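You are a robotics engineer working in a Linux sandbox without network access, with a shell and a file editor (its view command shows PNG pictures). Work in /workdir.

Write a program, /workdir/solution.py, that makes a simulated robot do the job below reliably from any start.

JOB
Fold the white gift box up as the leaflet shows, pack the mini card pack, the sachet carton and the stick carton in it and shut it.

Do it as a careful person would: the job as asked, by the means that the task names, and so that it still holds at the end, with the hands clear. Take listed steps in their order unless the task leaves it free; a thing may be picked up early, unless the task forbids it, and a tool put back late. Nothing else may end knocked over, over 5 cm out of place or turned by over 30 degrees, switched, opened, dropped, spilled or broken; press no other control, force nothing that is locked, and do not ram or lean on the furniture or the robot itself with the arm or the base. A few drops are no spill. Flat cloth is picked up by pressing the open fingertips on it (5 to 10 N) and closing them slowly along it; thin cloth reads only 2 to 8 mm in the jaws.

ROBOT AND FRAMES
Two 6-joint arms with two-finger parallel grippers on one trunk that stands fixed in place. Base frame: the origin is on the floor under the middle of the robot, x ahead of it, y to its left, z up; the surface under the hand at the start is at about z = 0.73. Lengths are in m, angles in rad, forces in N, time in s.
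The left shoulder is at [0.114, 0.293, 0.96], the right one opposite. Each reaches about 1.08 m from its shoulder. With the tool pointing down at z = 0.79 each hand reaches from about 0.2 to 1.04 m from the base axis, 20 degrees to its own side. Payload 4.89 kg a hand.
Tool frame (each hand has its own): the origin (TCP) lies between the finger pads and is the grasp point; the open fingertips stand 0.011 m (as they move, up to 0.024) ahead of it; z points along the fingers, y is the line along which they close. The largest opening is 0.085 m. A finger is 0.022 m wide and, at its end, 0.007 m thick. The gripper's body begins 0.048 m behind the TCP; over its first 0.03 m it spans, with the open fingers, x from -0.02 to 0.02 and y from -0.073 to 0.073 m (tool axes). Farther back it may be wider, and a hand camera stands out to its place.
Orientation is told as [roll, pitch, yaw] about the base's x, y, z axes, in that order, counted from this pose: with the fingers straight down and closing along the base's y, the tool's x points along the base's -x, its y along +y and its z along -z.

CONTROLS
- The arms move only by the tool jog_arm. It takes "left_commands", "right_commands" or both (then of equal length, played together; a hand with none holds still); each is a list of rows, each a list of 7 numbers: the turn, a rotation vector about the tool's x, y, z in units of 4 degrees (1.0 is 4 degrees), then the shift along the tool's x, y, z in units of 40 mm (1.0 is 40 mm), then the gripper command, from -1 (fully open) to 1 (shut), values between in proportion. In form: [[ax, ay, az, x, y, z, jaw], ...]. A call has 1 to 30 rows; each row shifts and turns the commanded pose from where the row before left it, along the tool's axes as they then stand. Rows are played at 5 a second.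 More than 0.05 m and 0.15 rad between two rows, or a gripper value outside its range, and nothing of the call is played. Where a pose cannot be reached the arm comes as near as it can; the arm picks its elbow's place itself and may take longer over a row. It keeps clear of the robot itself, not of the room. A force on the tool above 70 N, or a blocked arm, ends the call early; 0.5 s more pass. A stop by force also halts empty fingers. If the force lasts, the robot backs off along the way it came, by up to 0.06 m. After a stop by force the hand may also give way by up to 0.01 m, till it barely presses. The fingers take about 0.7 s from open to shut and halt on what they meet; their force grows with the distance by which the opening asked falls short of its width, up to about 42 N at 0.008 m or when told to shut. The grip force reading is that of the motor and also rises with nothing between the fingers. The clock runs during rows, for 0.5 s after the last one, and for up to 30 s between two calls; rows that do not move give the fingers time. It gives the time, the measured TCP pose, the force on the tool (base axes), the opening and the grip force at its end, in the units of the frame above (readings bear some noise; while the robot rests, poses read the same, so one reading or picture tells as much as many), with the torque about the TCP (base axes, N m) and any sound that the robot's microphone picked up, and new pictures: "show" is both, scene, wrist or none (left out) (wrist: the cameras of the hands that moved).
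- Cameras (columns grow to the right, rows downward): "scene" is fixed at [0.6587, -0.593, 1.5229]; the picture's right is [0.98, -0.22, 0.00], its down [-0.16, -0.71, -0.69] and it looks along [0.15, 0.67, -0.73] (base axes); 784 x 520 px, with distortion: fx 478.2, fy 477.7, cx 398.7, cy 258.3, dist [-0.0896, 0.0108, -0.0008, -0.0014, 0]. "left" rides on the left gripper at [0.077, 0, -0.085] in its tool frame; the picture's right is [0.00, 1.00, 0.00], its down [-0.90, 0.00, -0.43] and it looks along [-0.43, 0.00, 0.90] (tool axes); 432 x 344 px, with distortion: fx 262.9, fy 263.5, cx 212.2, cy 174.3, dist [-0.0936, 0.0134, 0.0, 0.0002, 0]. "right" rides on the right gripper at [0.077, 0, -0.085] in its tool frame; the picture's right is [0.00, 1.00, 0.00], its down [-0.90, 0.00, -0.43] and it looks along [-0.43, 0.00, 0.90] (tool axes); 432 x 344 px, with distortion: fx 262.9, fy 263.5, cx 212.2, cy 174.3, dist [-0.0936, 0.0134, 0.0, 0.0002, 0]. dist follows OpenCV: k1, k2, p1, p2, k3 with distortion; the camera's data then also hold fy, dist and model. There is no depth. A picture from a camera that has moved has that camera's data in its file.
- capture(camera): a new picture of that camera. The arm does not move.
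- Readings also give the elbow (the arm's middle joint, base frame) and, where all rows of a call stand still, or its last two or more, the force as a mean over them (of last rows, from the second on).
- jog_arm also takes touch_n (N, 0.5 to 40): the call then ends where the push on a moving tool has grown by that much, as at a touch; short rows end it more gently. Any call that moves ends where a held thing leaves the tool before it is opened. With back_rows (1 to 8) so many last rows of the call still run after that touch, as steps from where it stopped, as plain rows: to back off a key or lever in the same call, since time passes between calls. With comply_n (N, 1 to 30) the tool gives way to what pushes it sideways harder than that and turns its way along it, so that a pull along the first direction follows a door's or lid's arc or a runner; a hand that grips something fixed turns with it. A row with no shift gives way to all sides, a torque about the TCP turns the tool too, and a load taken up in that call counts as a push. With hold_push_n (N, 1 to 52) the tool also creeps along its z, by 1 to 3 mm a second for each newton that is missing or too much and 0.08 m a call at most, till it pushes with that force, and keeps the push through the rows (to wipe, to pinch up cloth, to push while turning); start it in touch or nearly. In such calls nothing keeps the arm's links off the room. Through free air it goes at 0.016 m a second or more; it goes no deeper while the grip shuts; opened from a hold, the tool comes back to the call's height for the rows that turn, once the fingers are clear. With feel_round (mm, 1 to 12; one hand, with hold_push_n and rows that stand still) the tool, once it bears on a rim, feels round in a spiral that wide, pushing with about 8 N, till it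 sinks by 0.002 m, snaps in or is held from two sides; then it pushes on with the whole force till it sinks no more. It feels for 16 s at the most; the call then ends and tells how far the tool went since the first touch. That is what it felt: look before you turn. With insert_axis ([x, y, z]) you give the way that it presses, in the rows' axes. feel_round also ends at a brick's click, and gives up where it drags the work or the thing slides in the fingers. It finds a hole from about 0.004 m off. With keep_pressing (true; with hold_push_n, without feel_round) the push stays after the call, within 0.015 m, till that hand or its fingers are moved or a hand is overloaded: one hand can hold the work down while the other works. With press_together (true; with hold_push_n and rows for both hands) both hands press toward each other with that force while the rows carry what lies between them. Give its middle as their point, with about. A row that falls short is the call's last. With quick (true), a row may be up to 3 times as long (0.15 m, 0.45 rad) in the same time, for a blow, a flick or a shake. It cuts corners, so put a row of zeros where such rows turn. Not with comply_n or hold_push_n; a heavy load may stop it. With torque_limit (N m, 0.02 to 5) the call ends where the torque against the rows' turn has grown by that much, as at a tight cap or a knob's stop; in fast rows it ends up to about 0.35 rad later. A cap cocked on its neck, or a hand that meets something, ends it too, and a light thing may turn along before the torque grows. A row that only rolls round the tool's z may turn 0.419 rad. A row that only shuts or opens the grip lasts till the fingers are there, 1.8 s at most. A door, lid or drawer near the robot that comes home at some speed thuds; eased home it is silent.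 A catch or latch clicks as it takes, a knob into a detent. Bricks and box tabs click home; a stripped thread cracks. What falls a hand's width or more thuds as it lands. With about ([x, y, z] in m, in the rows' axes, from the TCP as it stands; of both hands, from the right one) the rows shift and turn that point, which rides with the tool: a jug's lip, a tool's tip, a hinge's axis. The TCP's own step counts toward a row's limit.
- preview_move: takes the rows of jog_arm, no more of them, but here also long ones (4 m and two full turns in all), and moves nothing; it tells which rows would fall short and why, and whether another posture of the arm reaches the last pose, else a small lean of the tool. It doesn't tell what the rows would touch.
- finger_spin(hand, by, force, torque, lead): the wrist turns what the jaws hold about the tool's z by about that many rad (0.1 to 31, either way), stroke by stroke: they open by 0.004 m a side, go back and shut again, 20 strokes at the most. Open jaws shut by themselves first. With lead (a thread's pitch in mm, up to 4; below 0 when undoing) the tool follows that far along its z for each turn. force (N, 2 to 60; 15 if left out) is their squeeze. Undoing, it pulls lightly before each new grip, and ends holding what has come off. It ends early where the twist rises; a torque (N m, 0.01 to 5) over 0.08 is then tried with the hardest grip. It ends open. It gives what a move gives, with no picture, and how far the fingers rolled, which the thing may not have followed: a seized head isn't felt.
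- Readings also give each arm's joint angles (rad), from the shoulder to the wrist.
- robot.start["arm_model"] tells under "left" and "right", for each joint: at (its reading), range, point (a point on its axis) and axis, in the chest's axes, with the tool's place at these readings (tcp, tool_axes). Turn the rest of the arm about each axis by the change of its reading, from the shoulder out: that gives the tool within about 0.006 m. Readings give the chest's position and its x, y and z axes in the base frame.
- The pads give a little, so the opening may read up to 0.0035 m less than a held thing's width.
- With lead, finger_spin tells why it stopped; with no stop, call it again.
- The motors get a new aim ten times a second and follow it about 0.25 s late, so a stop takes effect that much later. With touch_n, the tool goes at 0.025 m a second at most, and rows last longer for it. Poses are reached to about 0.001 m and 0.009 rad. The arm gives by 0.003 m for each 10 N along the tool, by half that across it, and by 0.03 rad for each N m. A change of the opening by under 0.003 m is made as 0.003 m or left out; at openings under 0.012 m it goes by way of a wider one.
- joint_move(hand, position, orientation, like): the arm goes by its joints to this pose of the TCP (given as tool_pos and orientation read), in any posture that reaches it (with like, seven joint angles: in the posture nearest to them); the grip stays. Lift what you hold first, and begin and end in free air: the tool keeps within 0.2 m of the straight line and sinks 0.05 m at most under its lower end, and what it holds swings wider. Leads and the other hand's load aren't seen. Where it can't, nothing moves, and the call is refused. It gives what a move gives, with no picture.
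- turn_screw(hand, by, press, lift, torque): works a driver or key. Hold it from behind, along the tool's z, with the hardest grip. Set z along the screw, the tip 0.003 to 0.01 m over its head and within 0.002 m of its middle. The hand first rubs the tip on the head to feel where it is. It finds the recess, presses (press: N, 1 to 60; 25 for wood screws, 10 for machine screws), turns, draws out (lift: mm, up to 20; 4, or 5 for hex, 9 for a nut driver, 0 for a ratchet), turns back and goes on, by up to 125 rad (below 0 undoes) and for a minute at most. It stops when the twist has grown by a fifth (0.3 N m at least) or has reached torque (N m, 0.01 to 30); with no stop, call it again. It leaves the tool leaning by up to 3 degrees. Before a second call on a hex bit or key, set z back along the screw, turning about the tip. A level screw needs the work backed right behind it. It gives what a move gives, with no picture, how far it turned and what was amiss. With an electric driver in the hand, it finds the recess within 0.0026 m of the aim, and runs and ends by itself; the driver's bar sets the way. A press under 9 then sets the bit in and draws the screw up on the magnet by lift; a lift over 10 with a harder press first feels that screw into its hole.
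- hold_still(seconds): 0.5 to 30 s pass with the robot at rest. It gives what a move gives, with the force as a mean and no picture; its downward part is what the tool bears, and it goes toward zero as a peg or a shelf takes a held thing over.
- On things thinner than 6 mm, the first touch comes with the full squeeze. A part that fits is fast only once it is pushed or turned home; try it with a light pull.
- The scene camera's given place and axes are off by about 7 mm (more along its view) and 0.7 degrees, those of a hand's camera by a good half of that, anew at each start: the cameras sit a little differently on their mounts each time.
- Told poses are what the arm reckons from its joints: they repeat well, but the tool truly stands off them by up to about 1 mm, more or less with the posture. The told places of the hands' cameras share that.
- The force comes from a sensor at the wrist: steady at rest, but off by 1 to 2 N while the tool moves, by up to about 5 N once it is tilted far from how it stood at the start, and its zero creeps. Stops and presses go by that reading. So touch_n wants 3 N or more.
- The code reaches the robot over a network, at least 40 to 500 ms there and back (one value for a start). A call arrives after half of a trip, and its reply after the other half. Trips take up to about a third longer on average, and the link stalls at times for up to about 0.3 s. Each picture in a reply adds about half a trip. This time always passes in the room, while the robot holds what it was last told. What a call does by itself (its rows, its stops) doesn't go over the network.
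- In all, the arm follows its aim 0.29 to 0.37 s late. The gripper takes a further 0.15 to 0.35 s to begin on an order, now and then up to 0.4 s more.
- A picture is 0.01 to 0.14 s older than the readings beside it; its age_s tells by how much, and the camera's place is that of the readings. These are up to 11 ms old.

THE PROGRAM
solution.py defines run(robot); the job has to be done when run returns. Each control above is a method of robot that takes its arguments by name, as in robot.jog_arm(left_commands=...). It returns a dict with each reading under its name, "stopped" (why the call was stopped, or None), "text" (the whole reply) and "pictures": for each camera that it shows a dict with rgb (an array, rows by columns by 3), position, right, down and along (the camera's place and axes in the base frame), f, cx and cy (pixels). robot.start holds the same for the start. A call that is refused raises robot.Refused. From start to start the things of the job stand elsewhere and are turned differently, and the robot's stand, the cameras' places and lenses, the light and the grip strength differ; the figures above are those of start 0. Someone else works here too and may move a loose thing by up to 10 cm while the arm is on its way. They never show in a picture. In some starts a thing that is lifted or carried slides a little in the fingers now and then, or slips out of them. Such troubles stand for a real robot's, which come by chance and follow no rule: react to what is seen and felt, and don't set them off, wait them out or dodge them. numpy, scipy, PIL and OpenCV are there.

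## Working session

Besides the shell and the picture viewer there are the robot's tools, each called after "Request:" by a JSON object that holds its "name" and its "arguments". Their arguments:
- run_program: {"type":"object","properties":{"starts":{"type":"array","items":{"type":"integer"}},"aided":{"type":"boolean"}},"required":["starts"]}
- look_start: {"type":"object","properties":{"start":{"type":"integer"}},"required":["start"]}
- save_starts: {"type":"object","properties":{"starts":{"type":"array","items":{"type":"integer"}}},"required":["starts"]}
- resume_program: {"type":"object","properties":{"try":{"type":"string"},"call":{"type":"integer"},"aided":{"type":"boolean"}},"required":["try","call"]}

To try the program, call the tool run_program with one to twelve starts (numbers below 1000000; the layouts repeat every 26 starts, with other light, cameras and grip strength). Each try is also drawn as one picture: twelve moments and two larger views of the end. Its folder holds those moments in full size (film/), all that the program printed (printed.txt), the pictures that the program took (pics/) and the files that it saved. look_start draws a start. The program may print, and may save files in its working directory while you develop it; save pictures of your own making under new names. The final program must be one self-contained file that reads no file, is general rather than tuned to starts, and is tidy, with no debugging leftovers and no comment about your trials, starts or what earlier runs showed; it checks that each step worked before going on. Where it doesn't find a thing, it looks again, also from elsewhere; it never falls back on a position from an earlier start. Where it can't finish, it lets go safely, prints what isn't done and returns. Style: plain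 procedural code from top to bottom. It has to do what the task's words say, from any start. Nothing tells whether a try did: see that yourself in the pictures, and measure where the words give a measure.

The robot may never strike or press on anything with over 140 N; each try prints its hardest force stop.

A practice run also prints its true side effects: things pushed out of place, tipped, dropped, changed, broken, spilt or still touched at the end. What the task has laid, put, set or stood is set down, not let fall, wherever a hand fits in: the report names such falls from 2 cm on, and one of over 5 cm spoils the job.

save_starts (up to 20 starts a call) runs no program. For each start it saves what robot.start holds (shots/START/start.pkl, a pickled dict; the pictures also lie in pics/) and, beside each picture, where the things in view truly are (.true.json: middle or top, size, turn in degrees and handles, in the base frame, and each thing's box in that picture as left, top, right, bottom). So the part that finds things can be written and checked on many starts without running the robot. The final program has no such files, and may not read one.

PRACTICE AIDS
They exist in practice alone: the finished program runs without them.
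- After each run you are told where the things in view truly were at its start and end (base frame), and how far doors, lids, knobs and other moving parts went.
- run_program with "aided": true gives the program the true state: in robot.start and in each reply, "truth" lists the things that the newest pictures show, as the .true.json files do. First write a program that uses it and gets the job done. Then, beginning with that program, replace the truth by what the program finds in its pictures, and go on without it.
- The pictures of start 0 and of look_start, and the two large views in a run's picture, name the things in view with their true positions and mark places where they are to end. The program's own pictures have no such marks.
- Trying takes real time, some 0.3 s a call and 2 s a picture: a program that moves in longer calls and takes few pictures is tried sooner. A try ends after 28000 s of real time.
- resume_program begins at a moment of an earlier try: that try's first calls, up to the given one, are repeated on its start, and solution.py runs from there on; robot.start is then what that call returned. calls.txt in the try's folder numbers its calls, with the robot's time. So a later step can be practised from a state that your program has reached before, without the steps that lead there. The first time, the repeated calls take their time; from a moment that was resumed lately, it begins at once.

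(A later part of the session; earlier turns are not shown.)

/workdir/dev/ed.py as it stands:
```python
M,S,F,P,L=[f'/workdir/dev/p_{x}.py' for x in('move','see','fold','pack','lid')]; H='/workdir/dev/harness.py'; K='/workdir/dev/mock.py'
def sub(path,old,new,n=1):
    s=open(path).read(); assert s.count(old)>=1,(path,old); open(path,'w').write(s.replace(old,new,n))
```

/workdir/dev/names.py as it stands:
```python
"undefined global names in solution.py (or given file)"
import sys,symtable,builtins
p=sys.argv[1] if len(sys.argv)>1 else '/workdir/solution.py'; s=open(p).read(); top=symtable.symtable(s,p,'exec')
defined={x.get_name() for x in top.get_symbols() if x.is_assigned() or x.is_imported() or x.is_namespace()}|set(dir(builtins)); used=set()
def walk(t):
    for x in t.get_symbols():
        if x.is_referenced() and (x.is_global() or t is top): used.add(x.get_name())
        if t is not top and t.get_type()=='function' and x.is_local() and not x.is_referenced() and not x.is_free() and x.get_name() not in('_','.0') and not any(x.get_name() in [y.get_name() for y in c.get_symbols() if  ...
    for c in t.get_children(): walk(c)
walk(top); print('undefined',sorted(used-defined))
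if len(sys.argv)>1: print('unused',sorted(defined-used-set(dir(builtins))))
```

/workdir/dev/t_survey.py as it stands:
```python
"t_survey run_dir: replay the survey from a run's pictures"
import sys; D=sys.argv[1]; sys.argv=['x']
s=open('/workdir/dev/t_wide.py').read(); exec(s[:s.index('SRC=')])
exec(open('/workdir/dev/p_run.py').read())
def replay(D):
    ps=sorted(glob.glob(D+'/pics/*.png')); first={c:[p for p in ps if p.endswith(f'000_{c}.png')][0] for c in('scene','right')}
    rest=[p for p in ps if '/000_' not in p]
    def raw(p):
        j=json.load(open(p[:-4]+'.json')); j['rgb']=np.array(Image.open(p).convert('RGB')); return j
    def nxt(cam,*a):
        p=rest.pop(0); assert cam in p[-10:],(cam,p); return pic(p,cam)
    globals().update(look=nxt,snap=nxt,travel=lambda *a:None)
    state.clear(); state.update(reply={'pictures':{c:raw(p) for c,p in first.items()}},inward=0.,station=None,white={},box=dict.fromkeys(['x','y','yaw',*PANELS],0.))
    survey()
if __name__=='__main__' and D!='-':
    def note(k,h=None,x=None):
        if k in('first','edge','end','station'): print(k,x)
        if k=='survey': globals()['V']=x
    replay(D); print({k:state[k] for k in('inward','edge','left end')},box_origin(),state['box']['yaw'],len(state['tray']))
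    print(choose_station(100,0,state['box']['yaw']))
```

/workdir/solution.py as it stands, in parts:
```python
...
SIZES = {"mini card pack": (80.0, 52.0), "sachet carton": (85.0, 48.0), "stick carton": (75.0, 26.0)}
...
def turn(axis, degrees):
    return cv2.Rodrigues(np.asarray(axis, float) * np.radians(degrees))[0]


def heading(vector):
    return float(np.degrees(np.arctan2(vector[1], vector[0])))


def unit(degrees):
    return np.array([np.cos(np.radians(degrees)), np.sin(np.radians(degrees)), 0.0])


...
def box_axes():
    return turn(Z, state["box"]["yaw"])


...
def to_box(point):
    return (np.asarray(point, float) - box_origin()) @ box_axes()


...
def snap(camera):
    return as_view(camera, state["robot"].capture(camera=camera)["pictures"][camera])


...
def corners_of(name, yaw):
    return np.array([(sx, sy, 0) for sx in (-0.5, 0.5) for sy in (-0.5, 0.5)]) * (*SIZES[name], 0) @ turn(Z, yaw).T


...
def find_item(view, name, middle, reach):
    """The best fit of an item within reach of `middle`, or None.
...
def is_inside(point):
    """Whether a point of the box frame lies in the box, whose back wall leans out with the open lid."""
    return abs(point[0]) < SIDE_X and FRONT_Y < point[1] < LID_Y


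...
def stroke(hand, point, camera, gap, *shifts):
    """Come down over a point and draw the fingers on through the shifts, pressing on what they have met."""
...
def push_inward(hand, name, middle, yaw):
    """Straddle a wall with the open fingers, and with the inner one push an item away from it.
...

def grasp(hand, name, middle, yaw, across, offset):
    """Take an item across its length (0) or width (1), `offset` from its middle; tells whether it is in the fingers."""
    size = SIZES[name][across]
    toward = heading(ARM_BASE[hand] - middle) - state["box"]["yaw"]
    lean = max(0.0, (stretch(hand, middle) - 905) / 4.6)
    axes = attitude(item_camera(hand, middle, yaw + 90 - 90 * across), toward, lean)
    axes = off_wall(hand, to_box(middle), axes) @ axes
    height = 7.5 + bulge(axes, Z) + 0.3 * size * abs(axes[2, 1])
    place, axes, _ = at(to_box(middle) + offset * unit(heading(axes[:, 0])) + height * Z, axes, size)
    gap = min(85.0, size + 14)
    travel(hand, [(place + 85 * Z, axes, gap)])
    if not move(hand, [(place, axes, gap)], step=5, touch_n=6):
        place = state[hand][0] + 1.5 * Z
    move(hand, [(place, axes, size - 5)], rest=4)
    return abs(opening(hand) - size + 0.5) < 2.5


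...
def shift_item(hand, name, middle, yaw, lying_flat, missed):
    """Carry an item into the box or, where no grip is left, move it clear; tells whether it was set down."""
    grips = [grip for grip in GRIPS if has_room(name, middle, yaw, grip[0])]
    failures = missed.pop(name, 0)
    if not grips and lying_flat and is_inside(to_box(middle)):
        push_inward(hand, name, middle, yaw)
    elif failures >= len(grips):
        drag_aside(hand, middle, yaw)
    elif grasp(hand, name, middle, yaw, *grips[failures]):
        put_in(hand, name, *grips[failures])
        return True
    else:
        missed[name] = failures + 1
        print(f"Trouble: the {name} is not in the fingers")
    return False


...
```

View /tmp/m.png

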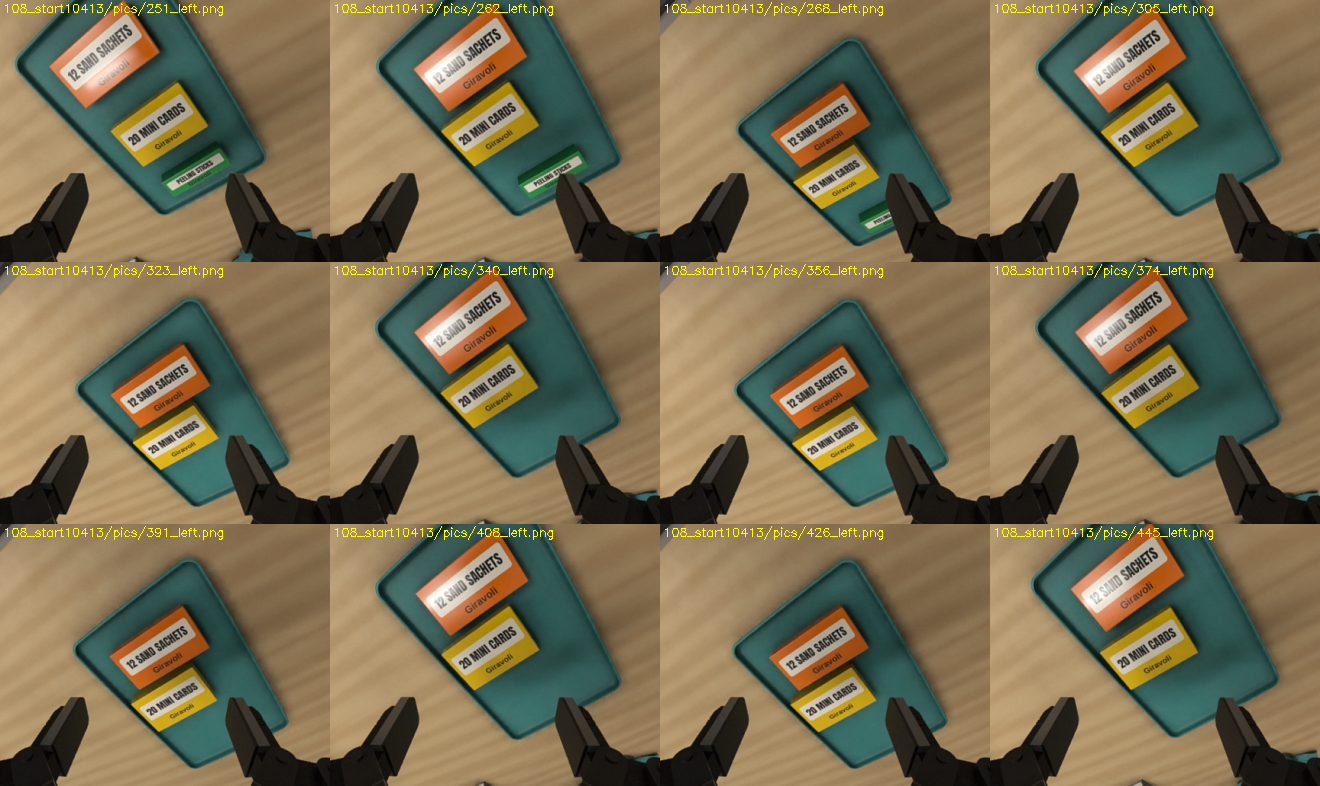

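```bash
cd /workdir && for d in runs/*; do n=$(grep -c "not in the fingers" $d/printed.txt 2>/dev/null); if [ "${n:-0}" -gt 0 ] && ! grep -q "^def note" $d/solution.py; then echo "$d $n $(grep -c slipped $d/printed.txt) $(tail -1 $d/printed.txt)"; fi; done; sed -n '/^def corners_of/,$p' dev/p_see.py; sed -n 1,60p dev/p_move.py
```

```text
runs/075_start92 1 0 The box is folded, packed and shut.
runs/077_start111 4 0 The box is folded, packed and shut.
runs/079_start122 1 0 The box is folded, packed and shut.
runs/079_start123 1 1 The box is folded, packed and shut.
runs/081_start5224 4 1 The box is folded, packed and shut.
runs/084_start7807 1 0 The box is folded, packed and shut.
runs/085_start7813 1 0 The box is folded, packed and shut.
runs/085_start7814 1 2 The box is folded, packed and shut.
runs/093_start9114 1 0 The box is folded, packed and shut.
runs/093_start9124 1 0 The box is folded, packed and shut.
runs/094_start9112 1 0 The box is folded, packed and shut.
runs/094_start9113 1 0 The box is folded, packed and shut.
runs/094_start9116 24 1 Not done: packing the three items, shutting the lid
runs/108_start10411 1 0 The box is folded, packed and shut.
runs/108_start10412 1 0 The box is folded, packed and shut.
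runs/108_start10413 8 0 The box is folded, packed and shut.
def corners_of(name, yaw):
    return np.array([(sx, sy, 0) for sx in (-0.5, 0.5) for sy in (-0.5, 0.5)]) * (*SIZES[name], 0) @ turn(Z, yaw).T


def fit_item(view, name, spots, raised):
    """Foot and heading of an item, lying `raised` high, whose silhouette encloses the spots, and how badly it fits."""
    eye = camera_pose(view, state["box"])[0]
    ways = np.array([unit(degrees)[:2] for degrees in range(0, 360, 15)])
    extent = np.percentile(spots @ ways.T, 99.9, axis=0)
    depth = eye[2] - TABLE_Z - ITEM_TOP

    def misses(pose):
        corners = corners_of(name, pose[2])[:, :2] + pose[:2] - eye[:2]
        outline = eye[:2] + np.vstack([corners * depth / (depth - raised + down) for down in (0, ITEM_HEIGHT)])
        return (outline @ ways.T).max(0) - 1.5 - extent

    centre, sides, angle = cv2.minAreaRect(spots.astype(np.float32))
    result = least_squares(misses, [*centre, angle + 90 * (sides[0] < sides[1])], loss="soft_l1")
    return np.array([*result.x[:2], TABLE_Z + raised]), result.x[2], np.abs(result.fun).mean()


def find_item(view, name, middle, reach):
    """The best fit of an item within reach of `middle`, or None.

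    It may be pale with glare and split by its label. From close by, its size tells whether it lies on another.
    """
    close, area = reach < 300, np.prod(SIZES[name])
    cell, levels = (1.0, (0.0, ITEM_HEIGHT)) if close else (2.0, (0.0,))
    rgb, points = table_plan(view, middle, 0, (reach, reach), cell, ITEM_TOP)
    nearness = np.exp(-np.sum((points - middle)[..., :2] ** 2, -1) / (0.7 * reach) ** 2)
    fits = []
    for palest in (0.5, 0.35, 0.22) if close else (0.5, 0.35):
        mask = coloured(view, rgb, name, palest)
        _, labels, sizes, _ = cv2.connectedComponentsWithStats(mask)
        mask *= sizes[labels, cv2.CC_STAT_AREA] * cell ** 2 < 2.5 * area
        solid = cv2.morphologyEx(mask, cv2.MORPH_OPEN, np.ones((3, 3), np.uint8))
        _, labels = cv2.connectedComponents(cv2.dilate(solid, np.ones((16, 16), np.uint8)))
        patch = labels == np.bincount(labels[solid > 0], nearness[solid > 0], minlength=1).argmax()
        if np.sum(solid[patch]) * cell ** 2 > 0.1 * area:
            fits += [fit_item(view, name, points[patch & (mask > 0)][:, :2], raised) for raised in levels]
    found = min(fits, key=lambda one: 1.3 + 1.5 * one[2] if one[0][2] > TABLE_Z else one[2], default=None)
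    note("item", None, (name, found, view))
    return found


def find_table_edge(views):
    """Heading into the table and the distance of its near edge from the robot's axis."""
    views = [view for view in views if view["camera"] != "scene"]
    middle, best = box_origin(), None
    directions = state["box"]["yaw"] + 180 + np.arange(-45.0, 45.1, 1.5)
    for cell in (4.0, 1.0):
        best = (-np.inf,)
        for direction in directions:
            strength = 0.0
            for view in views:
                rgb, points = table_plan(view, middle - 200 * unit(direction), direction, (160, 420), cell)
                seen = rgb.min(2) > 20
                wood = np.clip(warmth(rgb) - np.percentile(warmth(view["rgb"]), 10), 0, 0.15)
                gap = max(2, int(4 / cell))
                inside = points[gap // 2:-gap // 2, 0] @ unit(direction) < view["place"] @ unit(direction)
                rises = np.maximum(wood[gap:] - wood[:-gap], 0) * seen[gap:] * seen[:-gap]
                strength = strength + inside * rises.sum(1) * cell
            if strength.max() > best[0]:
                best = strength.max(), direction, points[strength.argmax() + gap // 2, 0] @ unit(direction)
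        directions = best[1] + np.arange(-1.2, 1.3, 0.2)
    note("edge", None, best)
    if best[0] < 15:
        raise Unfinished("the table's edge was not found")
    return wrap(best[1]), best[2]


def find_table_end(views):
    """How far to the left the wood reaches; a wall may stand right behind it."""
    inward, rightward = table_side()
    middle = (state["edge"] + 250) * inward + (box_origin() @ rightward - 700) * rightward
    levels = []
    for view in views:
        rgb, points = table_plan(view, middle, state["inward"] + 90, (500, 230), 4.0)
        levels.append([np.percentile(row[seen], 75) if seen.sum() > 30 else np.nan
                       for row, seen in zip(warmth(rgb), rgb.min(2) > 20)])
    level = np.fmax.reduce(levels)
    drops = level[:-4] - np.fmax.accumulate(level[::-1])[::-1][4:]
    return -points[np.argmax(np.nan_to_num(drops, nan=0.04)) + 2, 0] @ rightward


def find_tray(views):
    """Points of the tray, as far as the pictures show it beside the box. The arms' caps have its hue but are bright."""
    found = []
    for view in views:
        rgb, points = table_plan(view, box_origin(), 0, (520, 520), 4.0, 8.0)
        dark = rgb.max(2) < 0.75 * np.percentile(view["rgb"], 95)
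        mask = cv2.morphologyEx(coloured(view, rgb, "tray") * dark, cv2.MORPH_OPEN, np.ones((3, 3), np.uint8))
        found.append(points[mask > 0])
    points = np.unique(np.concatenate(found), axis=0)
    return points[np.isinf(first_panel(panel_frames(state["box"]), box_origin() + 1e6 * Z, points))]


def look(hand, x, y, camera=0.0, height=230.0, lean=0.0):
    """Take a hand's picture from over a point of the box frame, or from as near to it as the arm reaches."""
    axes = attitude(camera, camera + 180, lean)
    wrist = to_world((x, y, 0) - 253 * axes[:, 2])
    excess = max(0.0, 1 - np.interp(height, [130, 300], [890, 825]) / stretch(hand, wrist))
    foot = (x, y, 0) + excess * (ARM_BASE[hand] - wrist) @ box_axes() * (1, 1, 0)
    aside = off_wall(hand, foot, axes)
    go_over(hand, foot + height * aside @ Z, aside @ axes, 85)
    return snap(hand)


def mount_doubts(camera):
    share = 2.0 if camera == "scene" else 1.0
    return {(camera, k): share * (4.0 if k < 3 else 0.5) for k in range(6)}


def share_seen(view, model):
    found, expected = agreement(view, model)
    return found / max(expected, 50)


def working_yaw():
    """Square to the table's edge, or with the lid turned away where it would come too near the right shoulder."""
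    room = state["edge"] - ARM_BASE["right"] @ table_side()[0]
    return state["inward"] + 180 + np.interp(room, [280, 420], [16, 0])


def crowding(origin, yaw):
    """How many points of the tray the box, folded as far as it is, would come near at this place."""
    frames = panel_frames({**state["box"], "x": origin[0], "y": origin[1], "yaw": yaw})
    corners = np.vstack([PANELS[name][1] @ axes.T + shift for name, (axes, shift) in frames.items()])
    hull = cv2.convexHull(corners[:, :2].astype(np.float32))
    return sum(cv2.pointPolygonTest(hull, (x, y), True) > -18 for x, y, _ in state["tray"])


def choose_station(inset, leftward, yaw):
    """A place `inset` from the table's edge that both arms reach well and where the box stays clear of the tray."""
    inward, rightward = table_side()
    best = max(np.interp(state["inward"], [-45, 0], [-150, 120]), ELBOW_ROOM - state["left end"]) - leftward
    stations, counts = [], []
    for along in best + np.arange(0, 300, 8.0):
        stations.append((state["edge"] + inset) * inward + along * rightward + TABLE_Z * Z)
        on_the_way = 0.7 * stations[-1] + 0.3 * box_origin()
        counts.append(max(crowding(stations[-1], yaw), crowding(on_the_way, state["box"]["yaw"])))
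        if counts[-1] <= 3:
            break
    note("station", None, [inset, along, along - best])
    return stations[np.argmin(counts)]


def survey():
    """Find the blank, the table's edge and the tray, and learn how the cameras sit on their mounts."""
    views = [as_view(camera, state["reply"]["pictures"][camera]) for camera in ("scene", "right")]
    for attempt in range(3):
        guesses = [fit([view], search_box(view, 650 * X, 800, range(0, 360, 5)),
                       {**POSE_DOUBTS, **mount_doubts(view["camera"])}) for view in views]
        shares = [share_seen(view, guess) for view, guess in zip(views, guesses)]
        note("first", None, shares)
        if max(shares) > 0.55:
            break
        place = np.array([560.0, -420.0 * attempt, TABLE_Z + 380])
        travel("right", [(place, attitude(180 - 25 * attempt), 85)])
        views = [snap("scene"), snap("right")]
    else:
        raise Unfinished("the blank was not found")
    state["box"].update({key: guesses[np.argmax(shares)][key] for key in POSE_DOUBTS})
    overview = views[0]
    for attempt in range(2):
        side = shoulder_side("right")
        views = [look("right", 40, 215, side - 100, 200), look("right", 60, 70, side - 20),
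                 look("right", 50, -110, side + 70, 200), snap("scene")]
        state["box"] = search_box(views[1], box_origin(), 130, state["box"]["yaw"] + np.arange(-30, 31, 3))
        doubts = {**POSE_DOUBTS, **mount_doubts("right"), **mount_doubts("scene")}
        state["box"] = fit(views, state["box"], doubts, (14, 12, 8, 5, 3, 2.5))
        note("survey", None, views)
        if min(share_seen(view, state["box"]) for view in views[:3]) > 0.6:
            break
    else:
        raise Unfinished("the blank could not be measured")
    learn_white(views[1])
    learn_white(overview)
    state["inward"], state["edge"] = find_table_edge(views)
    state["left end"] = find_table_end([overview, views[-1]])
    note("end", None, [state["left end"]])
    state["tray"] = find_tray(views)


def merit(view, model, panels=tuple(PANELS), slack=1.5):
    found, expected = agreement(view, model, panels, slack)
    return 1.5 * found - 0.5 * expected


def fit_folds(view, model, panels):
    """Fit the box's place and its folds; the named panels may stand at any angle."""
    model = fit([view], model, POSE_DOUBTS)
    for name in (name for name in panels if name not in UNMEASURED):
        scores = {angle: merit(view, {**model, name: angle}, WITNESSES.get(name, [name]), 2.0)
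                  - 0.02 * abs(angle - model[name])
                  for angle in np.arange(-51.0 if name.endswith(" ear") else 0.0, 118.0, 3.0)}
        model = fit([view], {**model, name: max(scores, key=scores.get)}, {name: 4.0}, (3, 2.5))
    folds = {name: 4.0 for name in PANELS if abs(model[name]) > 3 and name not in UNMEASURED}
    return fit([view], model, {**POSE_DOUBTS, **folds}, (6, 4, 3, 2.5))


def best_fit(view, panels, guesses):
    """Fit the box from each guess at its folds; the first guess is the likeliest."""
    models = [fit_folds(view, {**state["box"], **guess}, panels) for guess in guesses]
    model = max(models, key=lambda one: merit(view, one) + 8 * (one is models[0]))
    if share_seen(view, model) > 0.65:
        return model
    found = search_box(view, box_origin(), 160, state["box"]["yaw"] + np.arange(-45, 46, 3))
    models = [model] + [fit_folds(view, {**found, **guess}, panels) for guess in guesses]
    return max(models, key=lambda one: share_seen(view, one))


def locate(*panels, y=60.0, hand="right", guesses=({},)):
    """Measure where the box is and how its panels stand, from elsewhere too if need be."""
    for x, side, camera in ((-45, 0, 0), (-10, -40, 60), (-20, 30, -40)):
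        view = look(hand, x, y + side, camera, 250, 15)
        model = best_fit(view, panels, guesses)
        note("fit", None, (view, panels, model))
        if share_seen(view, model) > 0.55:
            state["box"] = model
            return
    raise Unfinished("the box was not found again")
"""Fold the white gift box as the leaflet shows, pack the three items in it and shut it.

One hand holds the card down while the other folds. Creases spring back, so each
panel is folded past its place and held there. After each step a jointed model of
the box is fitted to a hand camera's picture to see where it is and how it stands.
"""
import re

import cv2
import numpy as np
from scipy.optimize import least_squares
from scipy.spatial.transform import Rotation

# Box frame, in mm: origin under the middle of the base, +x toward the side
# that faces the robot, +y toward the lid, +z up from the table.
SIDE_X, EAR_Y, WALL_Y, WALL = 101.5, 78.2, 81.5, 58.2
LID_Y, FLAP_Y, WING_X = 139.7, 292.6, 97.0
WING, FLAP, STRIP, INNER = 49.4, 49.4, 6.9, 54.6
HALF = 1.5
FRONT_Y = STRIP / 2 - WALL_Y
TABLE_Z = 730.0
X, Y, Z = np.eye(3)
ARM_BASE = {"left": np.array([60.0, 420.0, 960.0]), "right": np.array([60.0, -420.0, 960.0])}
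WRIST_OFFSET = 134.0  # of the wrist from the upright plane of the arm

SIDE_LIMITS, EAR_LIMITS = (82, 98), (83, 101)  # degrees at which the front wall can roll over them
EDGE_INSET = 60.0    # from the table's edge to the base's middle, so that the near side stands out
ELBOW_ROOM = 525.0   # that the left arm needs between the box and the table's left end
GRASP_REACH = 922.0  # from the shoulder, with the fingers about plumb
LANDING = 1.2        # mm a row at which a fingertip may meet the table
FORK = 70.0          # opening of a hand that straddles a wall or the lid
LIFT = 73.0          # that takes a held item over the walls
FINGER_ROOM = 41.0   # that a grasping finger needs between an item and the middle of a wall

# Length and width of each item, and where it goes in the box.
SIZES = {"mini card pack": (80.0, 52.0), "sachet carton": (85.0, 48.0), "stick carton": (75.0, 26.0)}
SLOTS = {"mini card pack": (-44.5, -4.0), "sachet carton": (42.5, -4.0), "stick carton": (0.0, 54.0)}
ITEM_HEIGHT, ITEM_TOP = 16.0, 19.5
# Grips to try in turn: across an item's width (1) or length (0), and how far from its middle.
GRIPS = ((1, 0.0), (1, 0.0), (0, 0.0), (1, 22.0), (1, -22.0))
# Colours as the logarithms of red and of blue over green, counted from the white card's.
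# The last two only keep other things from being taken for an item or the tray.
TINTS = {"mini card pack": (0.15, -1.42), "sachet carton": (0.57, -0.83), "stick carton": (-0.87, -0.44),
         "tray": (-0.54, 0.02), "blue": (-0.27, 0.27), "violet": (0.5, 0.3)}

state = {}


class Unfinished(Exception):
    """A step cannot be completed."""


# ---------------------------------------------------------------- geometry

def turn(axis, degrees):
    return cv2.Rodrigues(np.asarray(axis, float) * np.radians(degrees))[0]


def heading(vector):
    return float(np.degrees(np.arctan2(vector[1], vector[0])))
```

```bash
cd /workdir && cat > /tmp/e.py <<'E'
exec(open('dev/ed.py').read())
sub(P, '''def grasp(hand, name, middle, yaw, across, offset):''', '''def needed_parting(view, name, middle, yaw):
    """The way, in the box frame, that an item has to go for a finger to fit between it and a neighbour."""
    for other in SIZES:
        found = find_item(view, other, middle, 130) if other != name else None
        if found and found[2] < 4 and found[0][2] == middle[2]:
            along, aside, _ = ((found[0] + corners_of(other, found[1]) - middle) @ turn(Z, yaw)).T
            side = np.sign(aside.mean())
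            gap = np.min(side * aside) - SIZES[name][1] / 2
            if along.min() < 12 and along.max() > -12 and -5 < gap < 15:
                return side * (gap - 25) * unit(yaw + 90) @ box_axes()
    return 0 * X


def grasp(hand, name, middle, yaw, across, offset):''')
sub(P, '''    failures = missed.pop(name, 0)
    if not grips and lying_flat and is_inside(to_box(middle)):
        push_inward(hand, name, middle, yaw)
''', '''    failures = missed.pop(name, 0)
    point = to_box(middle) * (1, 1, 0)
    parting = needed_parting(snap(hand), name, middle, yaw) if lying_flat and not is_inside(point) else 0 * X
    if parting.any():
        stroke(hand, point, heading(parting), 0.0, parting)
    elif not grips and lying_flat and is_inside(point):
        push_inward(hand, name, middle, yaw)
''')
E
python /tmp/e.py && dev/final && python dev/names.py solution.py | grep -v "unused local"; cat dev/t_state.py; sed -n '/^def snap/,/^def /p' solution.py; sed -n '/^def as_view/,/^def /p' solution.py; sed -n '/^def to_box/,/^def /p' solution.py
```

```text
1529 lines; longest 120
undefined []
unused ['run']
"t_state run_dir call_no [x y yaw]: rebuild the state before shut_box from an unaided run's pictures -> run_dir/pack.pkl"
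import sys,pickle
D_,CALL=sys.argv[1],int(sys.argv[2]); sys.argv=['x','-']
exec(open('/workdir/dev/t_survey.py').read())
def note(*a): pass
replay(D_)
ps=sorted(glob.glob(D_+'/pics/*_right.png'))
v=pic(ps[-1] if len(glob.glob(D_+'/pics/*_left.png'))>3 and 'Stopped: not packed' in open(D_+'/printed.txt').read() else ps[-2],'right')
b=state['box']
for k in PANELS:
    if k.endswith('side'): b[k]=88.
    if k.endswith('ear'): b[k]=90.
b.update({'front wall':90.,'wall top':86.,'inner wall':94.,'flap':72.,'near wing':95.,'far wing':95.,'back wall':22.})
mid=v['place']+v['axes'][2]*(v['place'][2]-730)/-v['axes'][2][2]
f=search_box(v,mid,200,state['inward']+180+np.arange(-20,21,3))
m=fit_folds(v,f,[]); m=fit_folds(v,m,['back wall','flap'])
print({k:round(float(x),1) for k,x in m.items() if isinstance(k,str)},share_seen(v,m))
state['box']=m; state['station']=None
t=[float(l.split()[1]) for l in open(D_+'/calls.txt') if int(l.split()[0])==CALL][0]
pickle.dump((t,{k:x for k,x in state.items() if k not in('robot','reply')}),open(D_+'/pack.pkl','wb'))
def snap(camera):
    return as_view(camera, state["robot"].capture(camera=camera)["pictures"][camera])


def camera_pose(view, model):
def as_view(camera, picture):
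    rgb = picture["rgb"].astype(np.float32)
    shades = cv2.GaussianBlur(np.dstack([rgb[..., 2] - 0.35 * rgb[..., 0], rgb[..., 2]]), (0, 0), 0.6)
    return {"camera": camera, "rgb": rgb, "shades": shades, "white": np.percentile(shades[..., 0], 95),
            "place": 1000 * np.array(picture["position"]),
            "axes": np.array([picture["right"], picture["down"], picture["along"]]),
            "focal": np.array([picture["f"], picture["fy"]]), "centre": np.array([picture["cx"], picture["cy"]]),
            "dist": picture["dist"]}


def snap(camera):
def to_box(point):
    return (np.asarray(point, float) - box_origin()) @ box_axes()


def shoulder_side(hand):
```

Request:
{"name": "run_program", "arguments": {"starts": [10413,111,5224]}}

```text
start 10413: the program ran to its end; ended at 912 s after 294 calls; force stops 0; side effects: none; picture: runs/110_start10413/film.png
truly, at the start (base frame, m): white gift box middle [0.786, 0.074, 0.731], turned 170.0 degrees; mini card pack middle [0.856, 0.401, 0.742], turned 92.0 degrees; white gift box inside top [0.785, 0.072, 0.733], turned 170.0 degrees; sachet carton middle [0.776, 0.398, 0.742], turned 91.0 degrees; stick carton middle [0.923, 0.404, 0.742], turned 93.0 degrees; white gift box right lid wing middle [0.632, -0.123, 0.731], turned to 0.0 degrees (shut 90.0, open 0.0); white gift box right back ear middle [0.639, -0.01, 0.731], turned to 0.0 degrees (shut 90.0, open 0.0); white gift box lid middle [0.75, -0.139, 0.731], turned to 0.0 degrees (shut 90.0, open 0.0); white gift box back wall middle [0.767, -0.035, 0.731], turned to -0.0 degrees (shut 90.0, open 0.0); white gift box right side middle [0.657, 0.096, 0.731], turned to 0.0 degrees (shut 90.0, open 0.0); white gift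 box lid flap middle [0.733, -0.239, 0.731], turned to 0.0 degrees (shut 90.0, open 0.0); white gift box left lid wing middle [0.867, -0.162, 0.731], turned to 0.0 degrees (shut 90.0, open 0.0); white gift box left back ear middle [0.897, -0.054, 0.731], turned to 0.0 degrees (shut 90.0, open 0.0); white gift box right front ear middle [0.675, 0.202, 0.731], turned to -0.0 degrees (shut 90.0, open 0.0); white gift box front wall middle [0.804, 0.183, 0.731], turned to -0.0 degrees (shut 90.0, open 0.0); white gift box left side middle [0.915, 0.053, 0.731], turned to 0.0 degrees (shut 90.0, open 0.0)
truly, at the end (base frame, m): white gift box middle [0.739, -0.033, 0.731], turned -180.0 degrees; mini card pack middle [0.78, -0.03, 0.741], turned 180.0 degrees; white gift box inside top [0.739, -0.035, 0.733], turned -180.0 degrees; sachet carton middle [0.697, -0.03, 0.741], turned 180.0 degrees; stick carton middle [0.737, -0.089, 0.741], turned 180.0 degrees; white gift box lid middle [0.739, -0.04, 0.788], turned to 93.1 degrees (shut 90.0, open 0.0); white gift box wall top middle [0.739, 0.045, 0.79], turned to 89.5 degrees (shut 90.0, open 0.0); white gift box left lid wing middle [0.835, -0.037, 0.766], turned to 94.7 degrees (shut 90.0, open 0.0); white gift box back wall middle [0.739, -0.116, 0.761], turned to 88.0 degrees (shut 90.0, open 0.0); white gift box lid flap middle [0.739, 0.037, 0.762], turned to 86.8 degrees (shut 90.0, open 0.0); white gift box left back ear middle [0.812, -0.112, 0.761], turned to 89.5 degrees (shut 90.0, open 0.0); white gift box left side middle [0.841, -0.033, 0.761], turned to 89.5 degrees (shut 90.0, open 0.0); white gift box inner wall middle [0.739, 0.041, 0.761], turned to 89.8 degrees (shut 90.0, open 0.0); white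 gift box front wall middle [0.739, 0.049, 0.761], turned to 89.5 degrees (shut 90.0, open 0.0); white gift box right lid wing middle [0.644, -0.037, 0.766], turned to 93.3 degrees (shut 90.0, open 0.0); white gift box right back ear middle [0.667, -0.111, 0.761], turned to 90.5 degrees (shut 90.0, open 0.0)
truly, parts that move: white gift box right lid wing turns from 90 (shut) to 0 (open) degrees: 0 at the start, 0 to 158 on the way, 93.3 at the end; white gift box right back ear turns from 90 (shut) to 0 (open) degrees: 0 at the start, -27.9 to 156.9 on the way, 90.5 at the end; white gift box lid turns from 90 (shut) to 0 (open) degrees: 0 at the start, -0.5 to 93.1 on the way, 93.1 at the end; white gift box back wall turns from 90 (shut) to 0 (open) degrees: -0 at the start, -0.1 to 90.4 on the way, 88 at the end; white gift box right side turns from 90 (shut) to 0 (open) degrees: 0 at the start, 0 to 146.9 on the way, 89.5 at the end; white gift box lid flap turns from 90 (shut) to 0 (open) degrees: 0 at the start, 0 to 134.9 on the way, 86.8 at the end; white gift box left lid wing turns from 90 (shut) to 0 (open) degrees: 0 at the start, 0 to 160.3 on the way, 94.7 at the end; white gift box left back ear turns from 90 (shut) to 0 (open) degrees: 0 at the start, -27.9 to 152.5 on the way, 89.5 at the end
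The box is folded, packed and shut.

start 111: the program ran to its end; ended at 844 s after 295 calls; force stops 0; side effects: none; picture: runs/110_start111/film.png
truly, at the start (base frame, m): white gift box middle [0.803, 0.065, 0.731], turned 163.0 degrees; mini card pack middle [0.844, 0.438, 0.742], turned -95.0 degrees; white gift box inside top [0.803, 0.063, 0.733], turned 163.0 degrees; sachet carton middle [0.924, 0.431, 0.742], turned -96.0 degrees; stick carton middle [0.777, 0.443, 0.742], turned -94.0 degrees; white gift box right lid wing middle [0.625, -0.111, 0.731], turned to 0.0 degrees (shut 90.0, open 0.0); white gift box right back ear middle [0.647, 0.0, 0.731], turned to 0.0 degrees (shut 90.0, open 0.0); white gift box lid middle [0.741, -0.142, 0.731], turned to 0.0 degrees (shut 90.0, open 0.0); white gift box back wall middle [0.771, -0.041, 0.731], turned to -0.0 degrees (shut 90.0, open 0.0); white gift box lid flap middle [0.711, -0.239, 0.731], turned to 0.0 degrees (shut 90.0, open 0.0); white gift box right side middle [0.678, 0.103, 0.731], turned to 0.0 degrees (shut 90.0, open 0.0); white gift box left lid wing middle [0.854, -0.18, 0.731], turned to 0.0 degrees (shut 90.0, open 0.0); white gift box left back ear middle [0.897, -0.076, 0.731], turned to 0.0 degrees (shut 90.0, open 0.0); white gift box right front ear middle [0.709, 0.206, 0.731], turned to -0.0 degrees (shut 90.0, open 0.0); white gift box left side middle [0.928, 0.027, 0.731], turned to 0.0 degrees (shut 90.0, open 0.0); white gift box front wall middle [0.835, 0.171, 0.731], turned to -0.0 degrees (shut 90.0, open 0.0)
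truly, at the end (base frame, m): white gift box middle [0.74, -0.034, 0.731], turned 180.0 degrees; mini card pack middle [0.784, -0.03, 0.741], turned -180.0 degrees; white gift box inside top [0.74, -0.036, 0.733], turned 180.0 degrees; sachet carton middle [0.697, -0.031, 0.741], turned -180.0 degrees; stick carton middle [0.741, -0.09, 0.741], turned 180.0 degrees; white gift box lid middle [0.74, -0.041, 0.79], turned to 92.0 degrees (shut 90.0, open 0.0); white gift box wall top middle [0.74, 0.044, 0.79], turned to 89.3 degrees (shut 90.0, open 0.0); white gift box left lid wing middle [0.835, -0.038, 0.767], turned to 95.1 degrees (shut 90.0, open 0.0); white gift box back wall middle [0.74, -0.117, 0.761], turned to 87.8 degrees (shut 90.0, open 0.0); white gift box lid flap middle [0.74, 0.036, 0.765], turned to 87.8 degrees (shut 90.0, open 0.0); white gift box left back ear middle [0.812, -0.113, 0.761], turned to 89.5 degrees (shut 90.0, open 0.0); white gift box left side middle [0.841, -0.034, 0.761], turned to 89.5 degrees (shut 90.0, open 0.0); white gift box inner wall middle [0.74, 0.04, 0.761], turned to 90.0 degrees (shut 90.0, open 0.0); white gift box right lid wing middle [0.644, -0.038, 0.767], turned to 94.4 degrees (shut 90.0, open 0.0); white gift box front wall middle [0.74, 0.048, 0.761], turned to 89.5 degrees (shut 90.0, open 0.0); white gift box right back ear middle [0.667, -0.113, 0.761], turned to 89.5 degrees (shut 90.0, open 0.0)
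truly, parts that move: white gift box right lid wing turns from 90 (shut) to 0 (open) degrees: 0 at the start, 0 to 160.3 on the way, 94.4 at the end; white gift box right back ear turns from 90 (shut) to 0 (open) degrees: 0 at the start, -36.1 to 157 on the way, 89.5 at the end; white gift box lid turns from 90 (shut) to 0 (open) degrees: 0 at the start, -0.5 to 92 on the way, 92 at the end; white gift box back wall turns from 90 (shut) to 0 (open) degrees: -0 at the start, -0.1 to 90.4 on the way, 87.8 at the end; white gift box lid flap turns from 90 (shut) to 0 (open) degrees: 0 at the start, 0 to 134 on the way, 87.8 at the end; white gift box right side turns from 90 (shut) to 0 (open) degrees: 0 at the start, 0 to 149 on the way, 89.6 at the end; white gift box left lid wing turns from 90 (shut) to 0 (open) degrees: 0 at the start, 0 to 161.4 on the way, 95.1 at the end; white gift box left back ear turns from 90 (shut) to 0 (open) degrees: 0 at the start, -27.9 to 153.2 on the way, 89.5 at the end
The box is folded, packed and shut.

start 5224: the program ran to its end; ended at 931 s after 297 calls; force stops 0; side effects: none; picture: runs/110_start5224/film.png
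truly, at the start (base frame, m): white gift box middle [0.792, 0.102, 0.731], turned 179.0 degrees; mini card pack middle [0.895, 0.46, 0.742], turned 160.0 degrees; white gift box inside top [0.792, 0.1, 0.733], turned 179.0 degrees; sachet carton middle [0.867, 0.385, 0.742], turned 159.0 degrees; stick carton middle [0.919, 0.523, 0.742], turned 161.0 degrees; white gift box right lid wing middle [0.67, -0.117, 0.731], turned to 0.0 degrees (shut 90.0, open 0.0); white gift box right back ear middle [0.66, -0.004, 0.731], turned to 0.0 degrees (shut 90.0, open 0.0); white gift box right front ear middle [0.663, 0.211, 0.731], turned to -0.0 degrees (shut 90.0, open 0.0); white gift box right side middle [0.661, 0.103, 0.731], turned to 0.0 degrees (shut 90.0, open 0.0); white gift box lid middle [0.789, -0.115, 0.731], turned to 0.0 degrees (shut 90.0, open 0.0); white gift box back wall middle [0.79, -0.009, 0.731], turned to -0.0 degrees (shut 90.0, open 0.0); white gift box lid flap middle [0.788, -0.216, 0.731], turned to 0.0 degrees (shut 90.0, open 0.0); white gift box inner wall middle [0.794, 0.277, 0.731], turned to -0.0 degrees (shut 90.0, open 0.0); white gift box wall top middle [0.794, 0.245, 0.731], turned to -0.0 degrees (shut 90.0, open 0.0); white gift box front wall middle [0.793, 0.212, 0.731], turned to -0.0 degrees (shut 90.0, open 0.0)
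truly, at the end (base frame, m): white gift box middle [0.689, -0.033, 0.731], turned 179.0 degrees; mini card pack middle [0.733, -0.03, 0.741], turned 179.0 degrees; white gift box inside top [0.689, -0.035, 0.733], turned 179.0 degrees; sachet carton middle [0.646, -0.031, 0.741], turned 179.0 degrees; stick carton middle [0.687, -0.09, 0.741], turned 179.0 degrees; white gift box lid middle [0.689, -0.041, 0.79], turned to 91.9 degrees (shut 90.0, open 0.0); white gift box wall top middle [0.69, 0.045, 0.79], turned to 89.7 degrees (shut 90.0, open 0.0); white gift box left lid wing middle [0.784, -0.038, 0.767], turned to 95.6 degrees (shut 90.0, open 0.0); white gift box left side middle [0.791, -0.034, 0.761], turned to 89.5 degrees (shut 90.0, open 0.0); white gift box lid flap middle [0.69, 0.037, 0.765], turned to 87.9 degrees (shut 90.0, open 0.0); white gift box left back ear middle [0.761, -0.113, 0.761], turned to 89.5 degrees (shut 90.0, open 0.0); white gift box inner wall middle [0.69, 0.041, 0.761], turned to 89.6 degrees (shut 90.0, open 0.0); white gift box front wall middle [0.69, 0.048, 0.761], turned to 89.5 degrees (shut 90.0, open 0.0); white gift box back wall middle [0.689, -0.116, 0.761], turned to 87.9 degrees (shut 90.0, open 0.0); white gift box right lid wing middle [0.595, -0.036, 0.767], turned to 95.3 degrees (shut 90.0, open 0.0); white gift box right back ear middle [0.616, -0.111, 0.761], turned to 90.9 degrees (shut 90.0, open 0.0)
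truly, parts that move: white gift box right lid wing turns from 90 (shut) to 0 (open) degrees: 0 at the start, 0 to 161.2 on the way, 95.3 at the end; white gift box right back ear turns from 90 (shut) to 0 (open) degrees: 0 at the start, -29.5 to 157 on the way, 90.9 at the end; white gift box right front ear turns from 90 (shut) to 0 (open) degrees: -0 at the start, -29.5 to 157.7 on the way, 89.6 at the end; white gift box right side turns from 90 (shut) to 0 (open) degrees: 0 at the start, 0 to 147.4 on the way, 89.3 at the end; white gift box lid turns from 90 (shut) to 0 (open) degrees: 0 at the start, -0.4 to 91.9 on the way, 91.9 at the end; white gift box back wall turns from 90 (shut) to 0 (open) degrees: -0 at the start, -0.1 to 90.4 on the way, 87.9 at the end; white gift box lid flap turns from 90 (shut) to 0 (open) degrees: 0 at the start, 0 to 135.9 on the way, 87.9 at the end; white gift box inner wall turns from 90 (shut) to 0 (open) degrees: -0 at the start, -0 to 109.1 on the way, 89.6 at the end
The box is folded, packed and shut.
```

```bash
cd /workdir && cat dev/mk; cat dev/dt; cat dev/p_run.py; ls dev | tr '\n' ' '
```

```text
#!/usr/bin/env python
"dev/mk stage1,stage2 [run_no after_stage] [v=N]"
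import sys,glob,pickle,os
os.chdir('/workdir')
a=[x for x in sys.argv[1:] if '=' not in x]; o=dict(x.split('=') for x in sys.argv[1:] if '=' in x)
parts=[p for p in('move','see','fold','pack','lid','run') if os.path.exists(f'dev/p_{p}.py') and p not in o.get('skip','')]
s='\n'.join(open(f'dev/p_{p}.py').read() for p in parts); saved=None
if len(a)>1:
    d=glob.glob(f'runs/{int(a[1]):03d}_start'+o.get('s','*'))[0]; t,st=pickle.load(open(f'{d}/{a[2]}.pkl','rb')); saved=pickle.dumps(st)
    c=[l.split() for l in open(d+'/calls.txt')]; n=min(c,key=lambda l:(round(abs(float(l[1])-t),1),l[3]=='capture'))
    print('resume',os.path.basename(d),n)
s+=f"\nVERB={o.get('v',1)}\nSAVED={saved!r}\nSTAGES={a[0].split(',')!r}\n"+open('dev/harness.py').read()
if os.path.exists('dev/extra.py'): s+=open('dev/extra.py').read()
open('solution.py','w').write(s); compile(s,'s','exec')
#!/bin/bash
# dev/dt run start "CASES"
cd /workdir; (cat dev/drops2.py; echo "CASES=$3") > dev/extra.py; dev/mk droppack,shut_box $1 lift_lid s=$2 v=0
# ---------------------------------------------------------------- the job

STEPS = [("finding the blank", survey), ("folding up the sides", fold_sides), ("folding in the ears", fold_ears),
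         ("locking the front wall", fold_front), ("folding the wings and the flap", fold_lid_panels),
         ("raising the lid", lift_lid), ("packing the three items", pack), ("shutting the lid", shut_box)]


def begin(robot):
    state.clear()
    state.update(robot=robot, reply=robot.start, inward=0.0, station=None, white={}, clicked=False,
                 box=dict.fromkeys(["x", "y", "yaw", *PANELS], 0.0))
    for hand in ARM_BASE:
        settle(hand)
        state[hand + "_gap"] = min(85.0, opening(hand))


def withdraw(robot):
    """Let go with each hand that is still down at the work, and lift it."""
    for hand in ARM_BASE:
        try:
            settle(hand)
            if tip(hand)[2] < 125:
                if opening(hand) > state[hand + "_gap"] + 2:
                    move(hand, [shifted(hand, 0 * Z, min(85.0, opening(hand) + 10))], rest=3)
                unpin(hand)
                move(hand, [rise(hand, 180)], step=15, touch_n=15)
        except robot.Refused as trouble:
            print(f"The {hand} hand could not be lifted:", trouble)


def run(robot):
    begin(robot)
    for number, (_, step) in enumerate(STEPS):
        try:
            step()
        except (Unfinished, robot.Refused) as trouble:
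            print("Stopped:", trouble)
            print("Not done:", ", ".join(name for name, _ in STEPS[number:]))
            withdraw(robot)
            return
    print("The box is folded, packed and shut.")
```

```bash
cd /workdir && python dev/t_state.py runs/108_start10413 212 2>&1 | tail -3 && dev/mk pack,shut_box 108 pack s=10413 v=1; cat dev/harness.py | head -70
```

```text
{'x': 738.3, 'y': -34.0, 'yaw': 179.9, 'base': 0.0, 'front wall': 89.9, 'wall top': 86.0, 'inner wall': 94.0, 'back wall': 19.7, 'lid': 0.0, 'flap': 72.0, 'near side': 89.0, 'near wing': 90.9, 'near front ear': 90.0, 'near back ear': 91.8, 'far side': 89.7, 'far wing': 95.0, 'far front ear': 90.0, 'far back ear': 87.4} 0.9138495641656734
resume 108_start10413 ['212', '712.2', 's', 'jog_arm']
# ---- DEV
import sys,pickle,traceback,time,builtins
np.set_printoptions(precision=1,suppress=True,linewidth=200)
LOG=open('log.txt','w'); FITS=[]
def log(*a): builtins.print(*a,file=LOG,flush=True)
def print(*a): log('PRINT',*a)
NAMES={'side':'side','ear':'ear'}
def mine(k): return k.replace('right','near').replace('left','far').replace('lid wing','wing').replace('lid flap','flap')
def short(k): return ''.join(w[0] for w in k.split()) if k not in('flap','far wing') else {'flap':'fl','far wing':'fwg'}[k]
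REF={'':(0,0),'near side':(130.6,0),'far side':(-130.6,0),'lid':(0,216.3),'back wall':(0,110.8),'front wall':(0,-110.7),'flap':(0,317.3),'inner wall':(0,-174.9)}
def things(r):
    t=r.get('truth') or []
    if isinstance(t,dict): t=t['things']
    return {mine(x['name'].replace('white gift box','').strip()):x for x in t}
def angles(r): return ' '.join(short(k)+':%.0f'%v['now'] for k,v in things(r).items() if 'now' in v and abs(v['now'])>0.9)
def truth_pose(T):
    A=[];B=[]
    if '' not in T: return None
    for k,v in REF.items():
        if k in T and abs(T[k].get('now',0))<1 and T[k]['centre'][2]<0.7325: A.append(v);B.append(T[k]['centre'][:2])
    if len(A)<2: return np.r_[np.array(T['']['centre'][:2])*1000,730],T['']['yaw']
    A=np.array(A,float);B=np.array(B)*1000
    yaw=np.degrees(np.angle(np.sum(((B-B.mean(0))@[1,1j])*np.conj((A-A.mean(0))@[1,1j]))))
    return np.r_[B.mean(0)-turn(Z,yaw)[:2,:2]@A.mean(0),730],yaw
def peek():
    h=state['robot']; return h.jog_arm(left_commands=[[0]*6+[float(np.clip(1-state['left_gap']/42.5,-1,1))]],right_commands=[[0]*6+[float(np.clip(1-state['right_gap']/42.5,-1,1))]],show='both')
def snap(camera):
    r=state['robot'].capture(camera=camera); v=as_view(camera,r['pictures'][camera]); v['T']=things(r); return v
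def slim(v): return {**{k:x for k,x in v.items() if k!='shades'},'rgb':v['rgb'].astype(np.uint8)}
def versus(T,m,panels=()):
    p=truth_pose(T); o=''
    if p: o='err %s %.1f'%((((m['x'],m['y'],730)-p[0])@turn(Z,m['yaw']))[:2],wrap(m['yaw']-p[1]))
    for k in PANELS:
        t=T.get(k,{}).get('now')
        if k in panels or (t is not None and abs(t-m[k])>5): o+=' %s:%.0f/%s'%(short(k),m[k],'?' if t is None else '%.0f'%t)
    return o
def keep(*a): FITS.append(a); pickle.dump(a,open('fit%03d.pkl'%len(FITS),'wb')); return len(FITS)
def note(tag,hand,cam='scene'):
    r=state['reply']
    if hand is None:
        b=state['box']
        if tag=='fit':
            v,panels,m=cam; n=keep(tag,slim(v),panels,dict(b),m)
            log(f" fit{n} t{r['time']:.0f} moved",to_box((m['x'],m['y'],730))[:2],'%.1f'%wrap(m['yaw']-b['yaw']),'sh%.2f'%share_seen(v,m),versus(v.get('T',{}),m,panels))
        elif tag=='survey':
            n=keep(tag,[slim(v) for v in cam],dict(b)); log(f' survey{n}',box_origin()[:2],'%.0f'%b['yaw'],np.round([share_seen(v,b) for v in cam],2).tolist(),versus(cam[0].get('T',{}),b))
        elif tag=='item':
            name,f,v=cam; t=v.get('T',{}).get(name)
            if not f or f[2]>16:
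                if t and in_sight(v,project(v,1000*np.array(t['centre']))) and sys._getframe(2).f_code.co_name!='is_packed': log(' item',name[:4],v['camera'][0],'none',keep(tag,slim(v),name,dict(b)))
                return
            if not any(x[0]=='item' and np.array_equal(x[1]['place'],v['place']) and v['camera']!='scene' for x in FITS[-1:]): keep(tag,slim(v),name,dict(b))
            log(f' item{len(FITS)}',name[:4],v['camera'][0],to_box(f[0])[:2].round(),'r%.1f'%f[2],*(['err',(f[0]-1000*np.array(t['centre']))[:2],'%.0f'%wrap(f[1]-t['yaw'],180),'z%.0f'%(t['centre'][2]*1000)] if t else []))
        elif tag=='amiss':
            if cam: log(' AMISS',cam)
        else: log(' '+tag,np.round(cam,2).tolist())
        return
    e=(measured(hand)[0]-state[hand][0])@box_axes(); a=''
    if cam and VERB:
        c=state['robot'].capture(camera=hand); a=angles(c); p=truth_pose(things(c))
        if p: a='box%s %.1f '%(to_box(p[0])[:2],wrap(p[1]-state['box']['yaw']))+a
    if VERB or tag in QUIET: log(f"{tag} {hand[0]} t{r['time']:.0f}",tip(hand).round(),'e',e,'F',force(hand).round(),'w%.1f'%opening(hand),a)
QUIET={'touch','dragged','grasp','set','seat','pinch'}
_move=move
def move(hand,waypoints,*a,**k):
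    ok=_move(hand,waypoints,*a,**k); r=state['reply']
    snd=[l[:80] for l in r['text'].split('\n') if 'sound' in l or 'heard' in l]
    if snd: log('   ',*snd)
    if not ok: log('   stop',hand[0],tip(hand).round(),'F',force(hand).round(),r['stopped'][:70])
    return ok
```

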